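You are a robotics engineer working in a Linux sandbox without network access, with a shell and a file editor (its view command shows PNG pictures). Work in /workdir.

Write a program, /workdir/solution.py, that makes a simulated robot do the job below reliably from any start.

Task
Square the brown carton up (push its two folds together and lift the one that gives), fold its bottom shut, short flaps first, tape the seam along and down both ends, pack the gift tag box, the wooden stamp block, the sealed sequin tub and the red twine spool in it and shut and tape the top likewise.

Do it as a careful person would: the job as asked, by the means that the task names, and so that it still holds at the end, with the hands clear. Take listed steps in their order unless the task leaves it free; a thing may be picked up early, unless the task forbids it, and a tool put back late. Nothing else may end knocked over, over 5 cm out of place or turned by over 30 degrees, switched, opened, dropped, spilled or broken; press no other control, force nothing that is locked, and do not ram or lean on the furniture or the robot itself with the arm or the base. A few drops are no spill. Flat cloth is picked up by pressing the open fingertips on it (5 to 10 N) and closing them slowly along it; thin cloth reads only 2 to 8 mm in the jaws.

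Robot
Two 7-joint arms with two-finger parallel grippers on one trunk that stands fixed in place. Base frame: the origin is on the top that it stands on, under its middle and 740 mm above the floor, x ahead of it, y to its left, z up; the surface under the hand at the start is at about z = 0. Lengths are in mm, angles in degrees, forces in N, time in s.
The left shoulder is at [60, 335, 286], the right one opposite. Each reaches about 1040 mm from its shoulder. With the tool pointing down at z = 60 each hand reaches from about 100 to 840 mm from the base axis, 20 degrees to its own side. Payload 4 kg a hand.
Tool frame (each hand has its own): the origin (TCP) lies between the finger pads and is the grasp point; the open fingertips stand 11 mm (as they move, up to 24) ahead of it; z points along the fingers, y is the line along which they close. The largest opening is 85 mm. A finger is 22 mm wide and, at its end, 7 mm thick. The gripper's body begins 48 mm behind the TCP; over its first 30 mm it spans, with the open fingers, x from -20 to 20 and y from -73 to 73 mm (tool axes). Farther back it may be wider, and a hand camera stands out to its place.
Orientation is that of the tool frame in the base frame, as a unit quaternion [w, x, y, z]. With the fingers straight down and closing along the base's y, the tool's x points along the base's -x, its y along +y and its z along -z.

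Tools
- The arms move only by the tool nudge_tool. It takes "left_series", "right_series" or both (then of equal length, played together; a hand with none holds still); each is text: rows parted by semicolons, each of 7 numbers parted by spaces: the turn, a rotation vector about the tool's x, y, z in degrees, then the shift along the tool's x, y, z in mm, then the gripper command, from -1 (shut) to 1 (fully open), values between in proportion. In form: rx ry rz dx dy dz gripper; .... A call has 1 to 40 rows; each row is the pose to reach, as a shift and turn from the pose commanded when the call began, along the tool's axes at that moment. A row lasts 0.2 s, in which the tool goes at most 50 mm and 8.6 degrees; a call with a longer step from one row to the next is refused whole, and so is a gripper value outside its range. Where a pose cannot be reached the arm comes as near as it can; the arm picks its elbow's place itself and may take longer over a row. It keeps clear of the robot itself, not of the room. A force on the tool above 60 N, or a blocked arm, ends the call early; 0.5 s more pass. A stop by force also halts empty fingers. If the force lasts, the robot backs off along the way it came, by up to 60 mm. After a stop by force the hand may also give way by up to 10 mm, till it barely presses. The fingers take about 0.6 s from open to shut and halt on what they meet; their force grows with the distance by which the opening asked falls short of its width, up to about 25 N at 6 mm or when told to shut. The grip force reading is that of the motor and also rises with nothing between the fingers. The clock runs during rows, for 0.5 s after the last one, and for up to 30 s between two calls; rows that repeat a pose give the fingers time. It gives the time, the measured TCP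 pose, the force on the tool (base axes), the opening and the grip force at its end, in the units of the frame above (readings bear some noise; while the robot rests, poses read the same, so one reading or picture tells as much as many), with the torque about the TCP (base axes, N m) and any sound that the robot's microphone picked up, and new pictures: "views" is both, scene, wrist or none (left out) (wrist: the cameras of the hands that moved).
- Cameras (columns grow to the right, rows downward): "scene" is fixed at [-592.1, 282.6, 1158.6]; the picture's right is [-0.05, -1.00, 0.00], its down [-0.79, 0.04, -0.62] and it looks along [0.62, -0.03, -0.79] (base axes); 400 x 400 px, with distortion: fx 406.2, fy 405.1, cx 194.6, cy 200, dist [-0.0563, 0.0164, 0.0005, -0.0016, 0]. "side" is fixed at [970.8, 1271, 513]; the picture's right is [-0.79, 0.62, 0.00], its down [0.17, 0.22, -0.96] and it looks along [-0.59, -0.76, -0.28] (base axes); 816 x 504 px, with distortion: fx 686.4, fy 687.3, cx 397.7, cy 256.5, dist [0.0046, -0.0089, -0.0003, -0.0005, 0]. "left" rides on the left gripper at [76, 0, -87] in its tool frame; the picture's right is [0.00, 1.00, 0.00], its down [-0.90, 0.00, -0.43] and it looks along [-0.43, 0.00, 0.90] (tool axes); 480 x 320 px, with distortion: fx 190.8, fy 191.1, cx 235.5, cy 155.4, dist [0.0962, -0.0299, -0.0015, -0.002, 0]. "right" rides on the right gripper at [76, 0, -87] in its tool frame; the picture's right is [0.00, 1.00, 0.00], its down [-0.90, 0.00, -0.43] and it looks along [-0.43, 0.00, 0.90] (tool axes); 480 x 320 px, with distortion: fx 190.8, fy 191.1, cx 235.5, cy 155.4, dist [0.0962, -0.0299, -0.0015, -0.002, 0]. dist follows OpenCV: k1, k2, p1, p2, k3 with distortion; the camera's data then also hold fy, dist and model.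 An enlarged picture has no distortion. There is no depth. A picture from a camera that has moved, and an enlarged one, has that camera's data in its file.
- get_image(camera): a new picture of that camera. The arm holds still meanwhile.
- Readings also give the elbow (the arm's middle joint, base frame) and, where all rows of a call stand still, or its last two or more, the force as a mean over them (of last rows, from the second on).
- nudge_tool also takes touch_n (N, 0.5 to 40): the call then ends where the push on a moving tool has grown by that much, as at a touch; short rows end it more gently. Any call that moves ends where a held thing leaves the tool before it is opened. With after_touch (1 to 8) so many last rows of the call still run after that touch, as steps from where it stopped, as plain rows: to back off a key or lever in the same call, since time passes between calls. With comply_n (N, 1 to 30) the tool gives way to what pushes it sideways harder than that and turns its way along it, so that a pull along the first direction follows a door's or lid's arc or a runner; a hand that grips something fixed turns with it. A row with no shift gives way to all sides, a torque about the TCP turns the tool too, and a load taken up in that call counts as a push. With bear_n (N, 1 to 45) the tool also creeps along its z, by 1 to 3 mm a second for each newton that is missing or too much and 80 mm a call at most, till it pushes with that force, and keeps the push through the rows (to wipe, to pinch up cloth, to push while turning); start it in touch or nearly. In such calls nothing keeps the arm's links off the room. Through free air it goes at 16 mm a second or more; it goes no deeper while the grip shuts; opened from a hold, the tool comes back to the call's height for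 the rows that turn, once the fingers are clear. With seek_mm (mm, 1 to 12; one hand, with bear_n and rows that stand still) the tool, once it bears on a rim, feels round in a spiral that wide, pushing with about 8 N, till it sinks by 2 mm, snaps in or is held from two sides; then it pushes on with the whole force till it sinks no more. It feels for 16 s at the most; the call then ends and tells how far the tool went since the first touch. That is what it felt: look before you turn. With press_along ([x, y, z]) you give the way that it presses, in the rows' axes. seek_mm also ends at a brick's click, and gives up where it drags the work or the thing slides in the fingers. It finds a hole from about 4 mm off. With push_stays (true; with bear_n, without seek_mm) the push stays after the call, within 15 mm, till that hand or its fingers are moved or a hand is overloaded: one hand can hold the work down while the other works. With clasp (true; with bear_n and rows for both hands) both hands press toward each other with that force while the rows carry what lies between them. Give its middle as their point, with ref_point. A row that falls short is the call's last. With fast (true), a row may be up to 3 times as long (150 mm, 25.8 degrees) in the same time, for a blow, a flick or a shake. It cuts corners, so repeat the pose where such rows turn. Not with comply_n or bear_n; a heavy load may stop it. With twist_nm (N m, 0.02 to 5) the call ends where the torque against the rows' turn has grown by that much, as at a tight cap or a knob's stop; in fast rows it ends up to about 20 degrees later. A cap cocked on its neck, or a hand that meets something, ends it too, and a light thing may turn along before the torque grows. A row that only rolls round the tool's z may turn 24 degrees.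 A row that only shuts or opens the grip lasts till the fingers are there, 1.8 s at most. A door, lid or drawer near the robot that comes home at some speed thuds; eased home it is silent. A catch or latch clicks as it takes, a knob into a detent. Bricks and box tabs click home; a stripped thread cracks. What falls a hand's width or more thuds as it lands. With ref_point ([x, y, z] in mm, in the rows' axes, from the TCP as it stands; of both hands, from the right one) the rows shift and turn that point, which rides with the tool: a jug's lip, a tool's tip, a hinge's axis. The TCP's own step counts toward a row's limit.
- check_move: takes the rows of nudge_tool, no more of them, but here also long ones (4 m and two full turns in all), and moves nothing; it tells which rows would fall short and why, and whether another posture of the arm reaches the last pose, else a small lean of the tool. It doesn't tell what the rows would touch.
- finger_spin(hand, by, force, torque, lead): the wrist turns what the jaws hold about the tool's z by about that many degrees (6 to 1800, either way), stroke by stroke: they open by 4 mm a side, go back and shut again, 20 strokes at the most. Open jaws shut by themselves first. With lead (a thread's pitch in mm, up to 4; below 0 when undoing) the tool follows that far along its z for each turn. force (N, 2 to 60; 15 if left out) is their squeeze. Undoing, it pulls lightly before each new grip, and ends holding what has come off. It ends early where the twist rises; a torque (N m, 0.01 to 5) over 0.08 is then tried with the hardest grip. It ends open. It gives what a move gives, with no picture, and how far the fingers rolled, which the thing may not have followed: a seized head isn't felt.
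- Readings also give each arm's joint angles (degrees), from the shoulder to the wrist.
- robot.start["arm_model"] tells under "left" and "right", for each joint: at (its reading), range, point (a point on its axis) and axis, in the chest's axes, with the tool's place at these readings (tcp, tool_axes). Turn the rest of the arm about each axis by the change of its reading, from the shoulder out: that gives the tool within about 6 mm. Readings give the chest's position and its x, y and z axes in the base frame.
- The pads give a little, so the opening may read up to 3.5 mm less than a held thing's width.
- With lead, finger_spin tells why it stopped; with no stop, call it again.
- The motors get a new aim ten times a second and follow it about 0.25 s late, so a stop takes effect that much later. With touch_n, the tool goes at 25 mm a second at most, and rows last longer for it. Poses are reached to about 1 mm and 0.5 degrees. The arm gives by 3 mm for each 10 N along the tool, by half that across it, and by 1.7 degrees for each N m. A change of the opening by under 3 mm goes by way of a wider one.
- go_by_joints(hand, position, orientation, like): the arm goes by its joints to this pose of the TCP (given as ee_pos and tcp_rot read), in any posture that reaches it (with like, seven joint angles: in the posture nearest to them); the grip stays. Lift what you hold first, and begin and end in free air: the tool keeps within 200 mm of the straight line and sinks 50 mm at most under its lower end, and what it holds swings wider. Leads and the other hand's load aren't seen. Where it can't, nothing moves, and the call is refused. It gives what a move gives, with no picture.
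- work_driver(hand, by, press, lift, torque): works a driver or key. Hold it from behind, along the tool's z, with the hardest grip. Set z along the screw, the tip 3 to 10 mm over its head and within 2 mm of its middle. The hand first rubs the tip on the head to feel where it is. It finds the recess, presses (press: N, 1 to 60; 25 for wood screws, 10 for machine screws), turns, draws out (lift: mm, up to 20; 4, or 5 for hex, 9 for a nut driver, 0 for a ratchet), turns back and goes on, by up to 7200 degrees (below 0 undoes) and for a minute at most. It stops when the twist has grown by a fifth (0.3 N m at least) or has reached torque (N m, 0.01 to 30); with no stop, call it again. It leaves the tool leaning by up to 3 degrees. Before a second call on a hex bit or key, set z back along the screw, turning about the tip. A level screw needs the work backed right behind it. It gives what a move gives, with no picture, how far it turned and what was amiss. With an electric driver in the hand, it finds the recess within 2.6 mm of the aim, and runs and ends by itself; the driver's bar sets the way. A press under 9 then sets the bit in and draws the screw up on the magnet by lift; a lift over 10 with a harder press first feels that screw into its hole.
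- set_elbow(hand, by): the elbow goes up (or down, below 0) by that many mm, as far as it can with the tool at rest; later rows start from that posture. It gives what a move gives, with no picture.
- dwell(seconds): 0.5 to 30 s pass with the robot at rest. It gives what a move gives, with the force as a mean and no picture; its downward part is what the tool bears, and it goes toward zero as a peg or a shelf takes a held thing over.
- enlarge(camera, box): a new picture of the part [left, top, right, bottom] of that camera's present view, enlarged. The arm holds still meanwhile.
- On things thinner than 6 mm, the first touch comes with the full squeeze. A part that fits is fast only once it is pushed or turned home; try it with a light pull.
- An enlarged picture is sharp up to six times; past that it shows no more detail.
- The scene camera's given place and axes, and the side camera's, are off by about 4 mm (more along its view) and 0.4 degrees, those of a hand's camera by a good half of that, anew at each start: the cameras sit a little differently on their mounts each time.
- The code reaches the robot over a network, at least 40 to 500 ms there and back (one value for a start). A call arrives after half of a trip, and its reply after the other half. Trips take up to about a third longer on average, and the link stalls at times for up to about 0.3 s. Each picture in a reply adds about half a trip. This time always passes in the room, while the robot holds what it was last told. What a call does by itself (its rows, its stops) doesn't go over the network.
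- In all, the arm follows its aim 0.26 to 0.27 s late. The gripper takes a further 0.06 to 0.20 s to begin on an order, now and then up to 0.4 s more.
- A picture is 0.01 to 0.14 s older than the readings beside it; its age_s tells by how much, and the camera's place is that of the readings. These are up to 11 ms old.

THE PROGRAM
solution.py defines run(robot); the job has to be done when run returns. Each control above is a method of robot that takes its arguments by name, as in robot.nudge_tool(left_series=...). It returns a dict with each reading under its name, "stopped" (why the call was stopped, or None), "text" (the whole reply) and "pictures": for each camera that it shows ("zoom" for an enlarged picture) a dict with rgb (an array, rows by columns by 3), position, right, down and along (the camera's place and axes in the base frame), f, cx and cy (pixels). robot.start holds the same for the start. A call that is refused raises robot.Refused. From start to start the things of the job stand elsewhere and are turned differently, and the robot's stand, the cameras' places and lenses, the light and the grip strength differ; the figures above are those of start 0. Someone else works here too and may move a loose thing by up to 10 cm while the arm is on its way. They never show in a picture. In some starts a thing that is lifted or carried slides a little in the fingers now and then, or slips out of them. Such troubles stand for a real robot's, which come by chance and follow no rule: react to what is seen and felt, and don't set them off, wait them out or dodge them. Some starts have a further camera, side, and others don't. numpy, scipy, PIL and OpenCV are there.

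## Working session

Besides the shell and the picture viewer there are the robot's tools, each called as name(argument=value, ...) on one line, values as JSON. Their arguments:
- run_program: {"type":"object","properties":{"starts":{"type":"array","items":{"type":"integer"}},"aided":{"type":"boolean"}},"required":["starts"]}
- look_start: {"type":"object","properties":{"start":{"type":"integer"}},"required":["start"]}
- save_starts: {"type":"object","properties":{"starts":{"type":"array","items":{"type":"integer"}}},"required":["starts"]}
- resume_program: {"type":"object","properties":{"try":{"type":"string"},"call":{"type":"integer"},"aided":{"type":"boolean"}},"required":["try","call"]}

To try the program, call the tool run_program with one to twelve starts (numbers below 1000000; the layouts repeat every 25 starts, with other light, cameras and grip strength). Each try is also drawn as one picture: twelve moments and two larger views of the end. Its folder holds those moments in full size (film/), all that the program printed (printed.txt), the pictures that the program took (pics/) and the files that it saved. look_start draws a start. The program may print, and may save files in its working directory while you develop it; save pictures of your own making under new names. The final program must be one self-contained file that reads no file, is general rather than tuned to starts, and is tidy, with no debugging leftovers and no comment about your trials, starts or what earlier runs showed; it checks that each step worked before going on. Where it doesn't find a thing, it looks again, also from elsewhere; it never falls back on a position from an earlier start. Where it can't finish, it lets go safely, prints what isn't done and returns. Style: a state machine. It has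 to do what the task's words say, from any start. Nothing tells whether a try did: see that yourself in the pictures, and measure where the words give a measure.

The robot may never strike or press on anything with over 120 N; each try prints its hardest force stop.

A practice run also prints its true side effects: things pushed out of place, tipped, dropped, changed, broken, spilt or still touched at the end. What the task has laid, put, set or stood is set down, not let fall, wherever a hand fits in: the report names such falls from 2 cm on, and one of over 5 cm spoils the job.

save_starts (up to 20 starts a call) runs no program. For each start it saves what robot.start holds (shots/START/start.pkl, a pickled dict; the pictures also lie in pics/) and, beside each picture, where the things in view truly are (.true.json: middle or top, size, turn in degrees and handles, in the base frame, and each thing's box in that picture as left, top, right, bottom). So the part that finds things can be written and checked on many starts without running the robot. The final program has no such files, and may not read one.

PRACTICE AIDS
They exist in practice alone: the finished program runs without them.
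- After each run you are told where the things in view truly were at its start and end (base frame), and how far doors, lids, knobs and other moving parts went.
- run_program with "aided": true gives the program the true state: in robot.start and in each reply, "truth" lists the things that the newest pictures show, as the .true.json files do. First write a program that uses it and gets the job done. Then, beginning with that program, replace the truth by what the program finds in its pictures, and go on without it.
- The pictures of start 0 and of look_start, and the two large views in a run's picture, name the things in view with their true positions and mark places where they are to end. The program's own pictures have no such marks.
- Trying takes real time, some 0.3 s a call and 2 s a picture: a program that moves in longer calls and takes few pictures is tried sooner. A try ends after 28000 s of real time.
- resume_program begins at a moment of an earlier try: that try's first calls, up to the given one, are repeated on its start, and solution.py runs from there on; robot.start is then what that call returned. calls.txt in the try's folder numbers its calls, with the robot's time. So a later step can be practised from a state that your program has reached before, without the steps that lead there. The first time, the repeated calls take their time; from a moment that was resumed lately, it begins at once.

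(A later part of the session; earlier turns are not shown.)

View /workdir/dev/m.png

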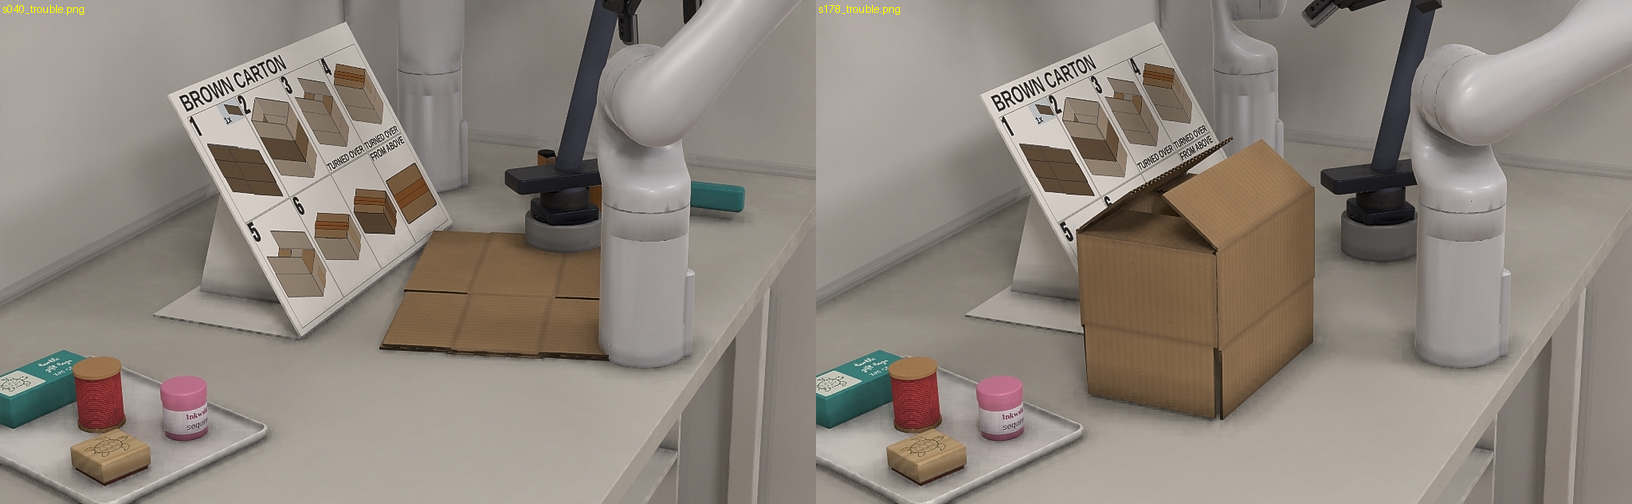

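```bash
cd /workdir; wc -l src/*.py dev/*; cat src/a_geom.py src/b_arm.py
```

```text
    185 src/a_geom.py
    188 src/b_arm.py
    213 src/c_rig.py
     93 src/d_things.py
    345 src/e_vision.py
    216 src/f_moves.py
    875 src/g_job.py
     17 dev/build.py
      6 dev/dr.sh
     56 dev/dry.py
     16 dev/e1.py
     24 dev/e2.py
     11 dev/e3.py
      9 dev/ed.py
     18 dev/geo.py
      0 dev/guns.pkl
      9 dev/hex.py
      1 dev/hex_start.py
     17 dev/layouts.py
    360 dev/lib.py
    127 dev/lib0.py
    184 dev/lib1.py
     49 dev/lib2.py
      4 dev/log.sh
   3699 dev/m.png
  10486 dev/m2.png
      2 dev/mk.sh
     40 dev/mock.py
     14 dev/mont.py
     77 dev/off.py
    119 dev/overlay.py
     13 dev/park.py
     22 dev/plan.py
      3 dev/sum.sh
      6 dev/t.py
     10 dev/tab.py
     49 dev/vis.py
     11 dev/x1.py
     25 dev/x2.py
     17 dev/x3.py
     14 dev/x4.py
     22 dev/x5.py
     17 dev/x6.py
  17669 total
"""Squares a flat carton up, shuts and tapes its bottom, packs four things in it and shuts and tapes its top.

The job is a state machine (class Job). Each state looks first, acts, checks what came of it and names the
next state. Lengths are in mm, angles in degrees, forces in N; places are in the robot's base frame.
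"""
import collections
import itertools
import math
import re

import cv2
import numpy as np
from scipy.spatial.transform import Rotation


class Trouble(Exception):
    """A step did not go as it should."""


class NoWay(Trouble):
    """An arm cannot get to where it is wanted."""


# ---------------------------------------------------------------------------------------------- geometry

UP = np.array([0.0, 0.0, 1.0])
norm = np.linalg.norm


def vec(*values):
    return np.array(values, float)


def unit(v):
    return np.asarray(v, float) / norm(v)


def sin(degrees):
    return math.sin(math.radians(degrees))


def cos(degrees):
    return math.cos(math.radians(degrees))


def wrap(degrees, period=360):
    return (degrees + period / 2) % period - period / 2


def heading(degrees):
    return vec(cos(degrees), sin(degrees), 0)


def bearing(v):
    return math.degrees(math.atan2(v[1], v[0]))


def rot(axis, degrees):
    return Rotation.from_rotvec(unit(axis) * degrees, degrees=True).as_matrix()


def turn_between(a, b):
    """The rotation vector, in a's axes, that takes orientation a to b."""
    return Rotation.from_matrix(a.T @ b).as_rotvec(degrees=True)


def axes(z, x):
    """The orientation with this z axis whose x axis is nearest to x."""
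    z = unit(z)
    x = unit(x - z * (x @ z))
    return np.column_stack([x, np.cross(z, x), z])


def leaning(toward, angle, camera=None):
    """Fingers down, the hand leaning toward a level direction, its camera on that side or on the one given."""
    return axes(-UP * cos(angle) - toward * sin(angle), toward if camera is None else camera)


def step_count(a, b, mm, deg):
    return max(1, math.ceil(max(norm(b[0] - a[0]) / mm, norm(turn_between(a[1], b[1])) / deg)))


def steps(a, b, count):
    """So many even steps from pose a, which is left out, to pose b."""
    turn = turn_between(a[1], b[1])
    return [(a[0] + (b[0] - a[0]) * t, a[1] @ Rotation.from_rotvec(turn * t, degrees=True).as_matrix())
            for t in np.arange(1, count + 1) / count]


def track(poses):
    """The poses with steps between them."""
    return [poses[0]] + [step for a, b in zip(poses, poses[1:]) for step in steps(a, b, step_count(a, b, 45, 15))]


def sweep(first, last, step=6):
    return np.linspace(first, last, int(abs(last - first) / step) + 2)


def shifted(pose, by):
    return (pose[0] + by, *pose[1:])


class Spot:
    """A place on the bench with a heading; x points along the heading and y to its left."""

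    def __init__(self, centre, yaw):
        self.centre = vec(centre[0], centre[1], 0)
        self.yaw = float(yaw)
        self.x, self.y = heading(yaw), heading(yaw + 90)
        self.axes = np.column_stack([self.x, self.y, UP])

    def at(self, x=0.0, y=0.0, z=0.0):
        return self.centre + self.x * x + self.y * y + UP * z

    def place(self, points):
        return self.centre + np.asarray(points, float) @ self.axes.T

    def local(self, points):
        return (points - self.centre) @ self.axes

    def moved(self, x=0.0, y=0.0, turn=0.0):
        return Spot(self.at(x, y), self.yaw + turn)

    def near(self, other, mm, deg=360):
        return norm(self.centre - other.centre) <= mm and abs(wrap(self.yaw - other.yaw)) <= deg

    def toward(self, other, share):
        return Spot(self.centre + (other.centre - self.centre) * share, self.yaw + wrap(other.yaw - self.yaw) * share)

    def along_with(self, before, rider):
        """Where a rider comes to lie when its carrier moves from before to here."""
        return Spot(self.place(before.local(rider.centre)), rider.yaw + self.yaw - before.yaw)

    def outline(self, xs, ys):
        return self.place([[xs[0], ys[0], 0], [xs[1], ys[0], 0], [xs[1], ys[1], 0], [xs[0], ys[1], 0]])[:, :2]

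    def block(self, xs, ys, zs, name):
        middle = self.at(np.mean(xs), np.mean(ys), np.mean(zs))
        return Block(middle, vec(np.ptp(xs), np.ptp(ys), np.ptp(zs)) / 2, self.axes, name)


class Block:
    def __init__(self, centre, half, orientation, name):
        self.centre, self.half, self.orientation, self.name = centre, half, orientation, name

    def distance(self, points):
        beyond = np.abs((points - self.centre) @ self.orientation) - self.half
        return norm(np.maximum(beyond, 0), axis=-1) + np.minimum(beyond.max(-1), 0)


class Rod:
    def __init__(self, a, b, radius, name):
        self.a, self.span, self.radius, self.name = vec(*a), vec(*b) - a, radius, name

    def distance(self, points):
        offset = points - self.a
        along = np.clip(offset @ self.span / (self.span @ self.span), 0, 1)
        return norm(offset - along[..., None] * self.span, axis=-1) - self.radius


class Balls:
    def __init__(self, centres, radii, name):
        self.centres, self.radii, self.name = centres, radii, name

    def distance(self, points):
        square = (points ** 2).sum(-1)[..., None] - 2 * points @ self.centres.T + (self.centres ** 2).sum(-1)
        return (np.sqrt(np.maximum(square, 0)) - self.radii).min(-1)


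def disc(centre, radius):
    return np.array([centre[:2] + heading(angle)[:2] * radius for angle in range(0, 360, 30)])


def hull(points):
    return cv2.convexHull(np.asarray(points, np.float32))[:, 0].astype(float)


def apart(a, b):
    """The gap between two convex outlines; below 0 where they overlap."""
    edges = np.r_[a - np.roll(a, 1, 0), b - np.roll(b, 1, 0)]
    normals = edges[:, ::-1] * [1, -1] / norm(edges, axis=1, keepdims=True)
    a, b = a @ normals.T, b @ normals.T
    return np.maximum(a.min(0) - b.max(0), b.min(0) - a.max(0)).max()


# ---------------------------------------------------------------------------------------------- the robot's shape

# Balls that wrap an arm: from joint, to joint, share of the way, axis of the offset, offset, radius.
ARM_BALLS = [(1, 3, 0, 1, 32, 52), (1, 3, 0, 1, -32, 52), (1, 3, .2, 1, 22, 46), (1, 3, .2, 1, -22, 46),
             (1, 3, .38, 1, 0, 50), (1, 3, .52, 1, 0, 46), (1, 3, .66, 1, 0, 50), (1, 3, .82, 3, 20, 44),
             (1, 3, .82, 3, -20, 44), (1, 3, 1, 3, 30, 50), (1, 3, 1, 3, -30, 50), (3, 5, .25, 3, 18, 42),
             (3, 5, .25, 3, -18, 42), (3, 5, .45, 3, 0, 42), (3, 5, .62, 3, 0, 40), (3, 5, .8, 5, 0, 50),
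             (3, 5, 1, 5, 27, 42), (3, 5, 1, 5, -27, 42), (5, 6, .35, 5, 0, 52), (5, 6, .7, 5, 0, 40)]
ARM_MIX = np.array([np.eye(7)[a] * (1 - t) + np.eye(7)[b] * t for a, b, t, _, _, _ in ARM_BALLS])
ARM_SIDE = np.array([np.eye(7)[axis] * offset for _, _, _, axis, offset, _ in ARM_BALLS])
ARM_RADII = vec(*[ball[5] for ball in ARM_BALLS])
# Balls that wrap a hand without its fingers: x, y, z in the tool frame, radius.
HAND_BALLS = vec([0, 0, -140, 42], [0, 0, -100, 40], [0, 0, -70, 24], [76, 0, -92, 24], [45, 0, -110, 18],
                 [-42, 0, -100, 22], [58, 30, -160, 22], [58, -30, -160, 22])
HAND_CAMERA = vec(76, 0, -87)
OPEN, SHUT = 85.0, 0.0
GIVE = vec(.65, .65, .3)                # how far a hand that points down gives, in mm for each N
TRUNK = [Rod([-12, 0, 110], [-159, 0, 729], 24, 'mast'), Rod([-159, 0, 760], [-120, 0, 870], 75, 'head'),
         Block(vec(-15, 0, 105), vec(92, 28, 20), np.eye(3), 'bracket'), Rod([0, 0, 0], [0, 0, 50], 48, 'foot')]


def tip_reach(opening):
    """How far the fingertips stand ahead of the TCP."""
    return 24 - 13 * (opening / OPEN) ** 2


def hand_balls(opening):
    half, tip = opening / 2, tip_reach(opening)
    finger = [(half + 4, tip - 9, 9), (half + 6, tip - 28, 12), (half * .7 + 20, tip - 55, 20), (half * .4 + 28, -80, 22)]
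    return np.r_[HAND_BALLS, [[0, side * y, z, radius] for side in (1, -1) for y, z, radius in finger]]


def hand_room(pose, opening, solids):
    """The gap between the hand at that pose and the nearest of the solids."""
    balls = hand_balls(opening)
    centres = pose[0] + balls[:, :3] @ pose[1].T
    return min(((solid.distance(centres) - balls[:, 3]).min() for solid in solids), default=math.inf)


def fingertips_at(point, orientation, opening=SHUT, normal=None):
    """The pose with the middle of the fingertips at point, or with their edge on the plane through it."""
    position = point - orientation[:, 2] * tip_reach(opening)
    if normal is not None:
        across = np.abs(normal @ orientation)
        position = position + normal * (across[0] * 11 + across[1] * (opening / 2 + 7))
    return position, orientation, opening


class Chain:
    """The kinematics of one arm. Its methods take a batch of postures."""

    def __init__(self, start, name):
        model, chest = start['arm_model'][name], vec(*start['chest position'])
        self.zero, self.limits = vec(*model['at']), vec(*model['range'])
        self.points, self.tcp = vec(*model['point']) + chest, vec(*model['tcp']) + chest
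        self.axes = np.array([unit(axis) for axis in model['axis']])
        self.tool = Rotation.from_matrix(vec(*model['tool_axes']).T).as_matrix()
        self.cross = np.array([np.cross(np.eye(3), axis) for axis in self.axes])
        self.base = self.points[0] * [1, 1, 0]
        self.pedestal = Rod(self.base, self.base + UP * 230, 52, 'pedestal')

    def forward(self, q):
        """The tool's position and orientation, and the joints' points and axes."""
        angle = np.radians(np.atleast_2d(q) - self.zero)[..., None, None]
        turns = np.eye(3) + np.sin(angle) * self.cross + (1 - np.cos(angle)) * (self.cross @ self.cross)
        count = len(turns)
        turn, shift = np.broadcast_to(np.eye(3), (count, 3, 3)), np.zeros((count, 3))
        points, joint_axes = np.empty((count, 7, 3)), np.empty((count, 7, 3))
        for i in range(7):
            points[:, i], joint_axes[:, i] = turn @ self.points[i] + shift, turn @ self.axes[i]
            turn = turn @ turns[:, i]
            shift = points[:, i] - turn @ self.points[i]
        return turn @ self.tcp + shift, turn @ self.tool, points, joint_axes

    def follow(self, pose, q, rounds):
        """The postures that reach the pose with the least change, as rows do, and whether each got there."""
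        q = np.atleast_2d(q).copy()
        for _ in range(rounds):
            position, orientation, points, joint_axes = self.forward(q)
            turn = Rotation.from_matrix(pose[1] @ orientation.transpose(0, 2, 1)).as_rotvec()
            error = np.c_[(pose[0] - position) / 300, turn]
            there = np.abs(error).max(1) < 3e-3
            if there.all():
                break
            rates = np.concatenate([np.cross(joint_axes, position[:, None] - points) / 300, joint_axes], 2)
            weights = np.linalg.solve(rates.transpose(0, 2, 1) @ rates + 1e-3 * np.eye(6), error[..., None])
            change = np.degrees(rates @ weights)[..., 0]
            q += change * 30 / np.maximum(np.abs(change).max(1, keepdims=True), 30)
        return q, there

    def slack(self, q):
        """How far the joints are from their limits. The elbow's angle, which no posture changes, counts fourfold."""
        return (np.minimum(q - self.limits[:, 0], self.limits[:, 1] - q) * [1, 1, 1, 4, 1, 1, 1]).min(-1)

    def postures(self, pose):
        """A spread of postures that reach the pose."""
        def mirrored(q, i):
            other = q.copy()
            other[:, i:i + 3] = q[:, i:i + 3] * [1, -1, 1] + [180, 0, 180]
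            return other

        seeds = np.random.default_rng(0).uniform(*self.limits.T, (48, 7)) * .8
        q, there = self.follow(pose, seeds, 22)
        q = q[there]
        q = np.where(q[:, 3:4] < 0, mirrored(q, 2), q)
        q = np.r_[q, mirrored(q, 0)]
        q = wrap(np.r_[q, mirrored(q, 4)])
        q = q[self.slack(q) > 2]
        return self.follow(pose, q, 4)[0] if len(q) else q

    def balls(self, q, tool):
        position, orientation, points, joint_axes = self.forward(q)
        hand = tool[:, :3] @ orientation.transpose(0, 2, 1) + position[:, None]
        return np.concatenate([ARM_MIX @ points + ARM_SIDE @ joint_axes, hand], 1), np.r_[ARM_RADII, tool[:, 3]]

    def swept(self, q, poses, tool):
        """The room that the arm takes up while it follows the poses from that posture."""
        postures = [q := self.follow(pose, q, 6)[0][0] for pose in track(poses)]
        centres, radii = self.balls(np.array(postures), tool)
        return Balls(centres.reshape(-1, 3), np.tile(radii, len(postures)), 'later')

    def gaps(self, q, tool, obstacles):
        """For each obstacle, and last for the arm itself, the gap to each ball in each posture."""
        centres, radii = self.balls(q, tool)
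        gaps = [obstacle.distance(centres) - radii + 1e3 * (np.arange(len(radii)) < 2) for obstacle in obstacles]
        own = np.full(centres.shape[:2], 1e3)
        own[:, 15:] = self.pedestal.distance(centres[:, 15:]) - radii[15:]
        to_upper_arm = (norm(centres[:, 18:, None] - centres[:, None, :7], axis=-1) - radii[:7]).min(-1)
        own[:, 18:] = np.minimum(own[:, 18:], to_upper_arm - radii[18:])
        return np.array(gaps + [own])

    def clearance(self, q, tool, obstacles):
        return self.gaps(q, tool, obstacles).min((0, 2))


def joint_path(first, last, free, limits, attempts, rng):
    """Postures joined by free straight moves that lead from first to last, or None."""
    def free_share(a, b):
        count = int(np.abs(b - a).max() / 3) + 1
        shares = np.arange(1, count + 1) / count
        good = free(a + (b - a) * shares[:, None])
        return 1.0 if good.all() else max(0.0, shares[good.argmin()] - 2 / count)

    def grow(tree, toward, most):
        nearest = int(norm(np.array([node for node, _ in tree]) - toward, axis=1).argmin())
        node = tree[nearest][0]
        toward = node + (toward - node) * min(1, most / max(norm(toward - node), 1e-9))
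        share = free_share(node, toward)
        if share > 0:
            tree.append((node + (toward - node) * share, nearest))
        return share

    def back_to_root(tree):
        index, nodes = len(tree) - 1, []
        while index >= 0:
            node, index = tree[index]
            nodes.append(node)
        return nodes

    def shortened(path):
        for _ in range(60):
            i, j = sorted(rng.choice(len(path) - 1, 2, replace=False))
            a, b = (path[k] + (path[k + 1] - path[k]) * rng.uniform() for k in (i, j))
            if rng.uniform() < .5:
                if free_share(a, b) == 1:
                    path = path[:i + 1] + [a, b] + path[j + 1:]
            else:
                middle = path[j] / 2 + (path[j - 1] + path[j + 1]) / 4
                if free_share(path[j - 1], middle) == 1 and free_share(middle, path[j + 1]) == 1:
                    path[j] = middle
        kept = [0]
        while kept[-1] < len(path) - 1:
            i = kept[-1]
            kept.append(next(j for j in range(len(path) - 1, i, -1) if j == i + 1 or free_share(path[i], path[j]) == 1))
        return [path[i] for i in kept]

    if free_share(first, last) == 1:
        return [first, last]
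    trees = [(first, -1)], [(last, -1)]
    for attempt in range(attempts):
        near_line = np.clip(first + (last - first) * rng.uniform() + rng.normal(0, 30, 7), *limits.T)
        sample = rng.uniform(*limits.T) if attempt % 8 < 2 else near_line
        one, other = trees[attempt % 2], trees[1 - attempt % 2]
        if grow(one, sample, 60) > 0 and grow(other, one[-1][0], 1e3) == 1:
            return shortened(back_to_root(trees[0])[::-1] + back_to_root(trees[1])[1:])
    return None
```

```bash
cd /workdir; cat src/c_rig.py
```

```text
# ---------------------------------------------------------------------------------------------- moving the arms

class Hand:
    """One arm and its gripper: what was last read, what was last asked for and what it carries."""

    def __init__(self, name, start):
        self.name, self.chain, self.eye = name, Chain(start, name), Eye()
        self.load, self.weight = None, 0.0
        self.read(start)
        self.pose, self.opening = self.measured, min(self.width, OPEN)
        if name in start['pictures']:
            self.eye.sight(start['pictures'][name], self.measured, self.width)

    def read(self, reply):
        w, x, y, z = reply[self.name + '_tcp_rot']
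        self.measured = vec(*reply[self.name + '_ee_pos']), Rotation.from_quat([x, y, z, w]).as_matrix()
        self.force = vec(*reply[self.name + '_contact_force']) + UP * self.weight
        self.width = reply[self.name + '_width']
        self.q = vec(*reply[self.name + '_joint angles'])

    def shape(self, opening=None):
        balls = hand_balls(self.width if opening is None else opening)
        return balls if self.load is None else np.r_[balls, self.load]

    def usual(self, q):
        """Which postures lie on the one side of the wrist or shoulder that this arm works on."""
        return q[:, 5] > -5 if self.name == 'left' else (q[:, 1] < 0) & (q[:, 2] < 0)


class Rig:
    """Both arms, moved by absolute poses. A pose is (position, orientation) or (position, orientation, opening)."""

    def __init__(self, robot):
        self.robot = robot
        self.left, self.right = Hand('left', robot.start), Hand('right', robot.start)
        self.scenery = {}
        self.heard = []
        self.rng = np.random.default_rng(0)

    def call(self, control, **arguments):
        try:
            reply = getattr(self.robot, control)(**arguments)
        except self.robot.Refused as refusal:
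            raise Trouble(f'{control} was refused: {refusal}') from None
        if 'left_ee_pos' in reply:
            self.left.read(reply)
            self.right.read(reply)
        for sounds in re.findall(r'heard: (.*)', reply['text']):
            self.heard += re.findall(r'[a-z]+', sounds)
        return reply

    def wait(self, seconds):
        self.call('dwell', seconds=seconds)

    def sight(self, hand):
        picture = self.call('get_image', camera=hand.name)['pictures'][hand.name]
        return hand.eye.sight(picture, hand.measured, hand.width)

    def move(self, paths, mm=45, deg=8, **options):
        """Takes each hand through its poses, in step and along straight lines. Tells whether a touch ended it."""
        while True:
            rows = self.rows(paths, mm, deg)
            total = len(next(iter(rows.values())))
            done, touched = self.play({hand: series[:40] for hand, series in rows.items()}, options)
            if touched or done == total:
                return touched
            paths = {hand: series[done:] for hand, series in rows.items()}

    def go(self, hand, *poses, **options):
        return self.move({hand: poses}, **options)

    def grip(self, hand, opening):
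        self.go(hand, (*hand.pose, opening), (*hand.pose, opening))

    def elbow_to(self, hand, height):
        self.call('set_elbow', hand=hand.name, by=float(height - hand.chain.forward(hand.q)[2][0, 3, 2]))

    @staticmethod
    def rows(paths, mm, deg):
        rows = {hand: [(*hand.pose, hand.opening)] for hand in paths}
        for poses in zip(*paths.values()):
            count = max(step_count(rows[hand][-1], pose, mm + 1e-6, deg + 1e-6) for hand, pose in zip(paths, poses))
            for series, pose in zip(rows.values(), poses):
                opening = pose[2] if len(pose) > 2 else series[-1][2]
                series += [(*step, opening) for step in steps(series[-1], pose, count)]
        return {hand: series[1:] for hand, series in rows.items()}

    def play(self, rows, options):
        """One call of the arms. Gives the number of rows that are done and whether a touch ended it."""
        def text(hand, row):
            position, orientation = hand.pose
            numbers = *turn_between(orientation, row[1]), *(row[0] - position) @ orientation, row[2] / OPEN * 2 - 1
            return ' '.join(f'{number:.3f}' for number in numbers)

        series = {hand.name + '_series': ';'.join(text(hand, row) for row in rows[hand]) for hand in rows}
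        reply = self.call('nudge_tool', **series, **options)
        stop, done = reply['stopped'] or '', len(next(iter(rows.values())))
        stop_row = re.search(r'stopped in row (\d+)', stop)
        if stop_row:
            done = min(done, int(stop_row[1]))
        short = any(float(mm) > 6 or float(deg) > 4
                    for mm, deg in re.findall(r'short by ([\d.]+) mm and ([\d.]+) deg', reply['text']))
        for hand in rows:
            *pose, hand.opening = rows[hand][done - 1]
            hand.pose = hand.measured if stop or short or norm(hand.force) < 2 else tuple(pose)
            if 'bear_n' in options and not stop:
                hand.pose = shifted(hand.measured, -GIVE * hand.force)
        if stop:
            self.left.pose, self.right.pose = self.left.measured, self.right.measured
        if 'held thing left' in stop:
            if any(hand.load is not None and hand.name + ' hand' in stop for hand in rows):
                raise Trouble('the load slipped out of the fingers')
        elif stop and 'as much as was asked' not in stop:
            raise Trouble(stop.split(';')[0])
        if short:
            raise NoWay('a pose is out of reach')
        return done, 'as much as was asked' in stop

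    def other(self, hand):
        return self.right if hand is self.left else self.left

    def obstacles(self, hand, ignoring=()):
        other = self.other(hand)
        centres, radii = other.chain.balls(other.q, other.shape())
        solids = [*TRUNK, other.chain.pedestal, Balls(centres[0], radii, 'other arm'), *sum(self.scenery.values(), [])]
        return [solid for solid in solids if solid.name not in ignoring]

    def rate(self, hand, poses, ignoring=(), shape=None, like=None, later=()):
        """Postures at the first pose, best first, each with the room that it keeps while it follows the rest."""
        chain, obstacles = hand.chain, [*self.obstacles(hand, ('bench', *ignoring)), *later]
        if shape is None:
            shape = hand.shape(max((pose[2] for pose in poses if len(pose) > 2), default=None))
        q, there = chain.follow(poses[0], hand.q if like is None else like, 20)
        spread = chain.postures(poses[0]) if like is None else q[:0]
        first = q = np.r_[spread[hand.usual(spread)], q[there]]
        room = np.full(len(q), 50.0)
        for pose in track(poses):
            if not len(q):
                break
            q, there = chain.follow(pose, q, 5)
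            room = np.minimum.reduce([room, chain.clearance(q, shape, obstacles), chain.slack(q) * 2.5])
            alive = there & (room > -30)
            q, first, room = q[alive], first[alive], room[alive]
        order = np.argsort(.08 * norm(first - hand.q, axis=1) - room)
        return [(first[i], room[i]) for i in order]

    def best(self, hand, choices, enough=20, least=-15, **options):
        """The number of the first list of poses that leaves enough room, else of the one that leaves most."""
        most, found = least, None
        for number, poses in enumerate(choices):
            room = max((room for _, room in self.rate(hand, poses, **options)), default=-math.inf)
            if room >= enough:
                return number
            if room > most:
                most, found = room, number
        return found

    def choose(self, hand, choices, **options):
        number = self.best(hand, choices, **options)
        if number is None:
            raise NoWay(f'the {hand.name} hand cannot get there')
        return choices[number]

    def travel(self, hand, poses, **options):
        """Takes the hand round all obstacles to the first pose, in a posture that suits the poses after it."""
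        chain, obstacles, goals = hand.chain, self.obstacles(hand), []
        opening = poses[0][2] if len(poses[0]) > 2 else hand.opening
        shape = np.r_[hand.shape(), hand_balls(opening)[len(HAND_BALLS):]]
        rated = self.rate(hand, poses, **options)
        least = np.clip(max((room for _, room in rated), default=0) - 10, -12, 20)
        for goal, room in rated:
            if room >= least and all(np.abs(goal - other).max() > 25 for other in goals):
                goals.append(goal)
        extra = vec(*[10 * (solid.name == 'other arm') for solid in obstacles], 0)
        for (most, attempts), goal in itertools.product(((22, 400), (14, 1000), (10, 4000)), goals[:4]):
            margins = np.minimum(most + extra, chain.gaps(np.array([hand.q, goal]), shape, obstacles).min((1, 2)) - 1)

            def spare(q):
                return (chain.gaps(q, shape, obstacles).min(2).T - margins).min(1)

            path = joint_path(hand.q, goal, lambda q: (spare(q) > 0) & (chain.forward(q)[0][:, 2] < 680),
                              chain.limits * .97, attempts, self.rng)
            if path:
                return self.trace(hand, path, (*poses[0][:2], opening), lambda q: spare(q)[0] > -6)
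        raise NoWay(f'no free way for the {hand.name} arm')

    def trace(self, hand, path, goal, safe):
        """Follows a path of postures by rows, and sets the elbow right wherever the rows would let it stray."""
        chain = hand.chain
        postures = np.concatenate([np.linspace(a, b, int(np.abs(b - a).max()) + 2)[1:] for a, b in zip(path, path[1:])])
        poses = [(*pose, goal[2]) for pose in zip(*chain.forward(postures)[:2])][:-1] + [goal]
        marks, last = [], hand.pose
        for i, pose in enumerate(poses):
            if i + 1 == len(poses) or step_count(last, poses[i + 1], 46, 8) > 1 or i - ([0] + marks)[-1] > 12:
                marks.append(i)
                last = pose
        while marks:
            q, count = hand.q, 0
            for i in marks:
                q, there = chain.follow(poses[i], q, 6)
                stray = np.abs(q - postures[i]).max()
                if count and (not there[0] or stray > 30 or stray > 5 and (chain.slack(q)[0] < 4 or not safe(q))):
                    break
                count += 1
            self.go(hand, *[poses[i] for i in marks[:count]], mm=49, deg=8.5)
            i, marks = marks[count - 1], marks[count:]
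            if np.abs(hand.q - postures[i]).max() > 6:
                x, y, z, w = Rotation.from_matrix(poses[i][1]).as_quat().tolist()
                self.call('go_by_joints', hand=hand.name, position=poses[i][0].tolist(), orientation=[w, x, y, z],
                          like=postures[i].tolist())
                hand.pose = hand.measured
```

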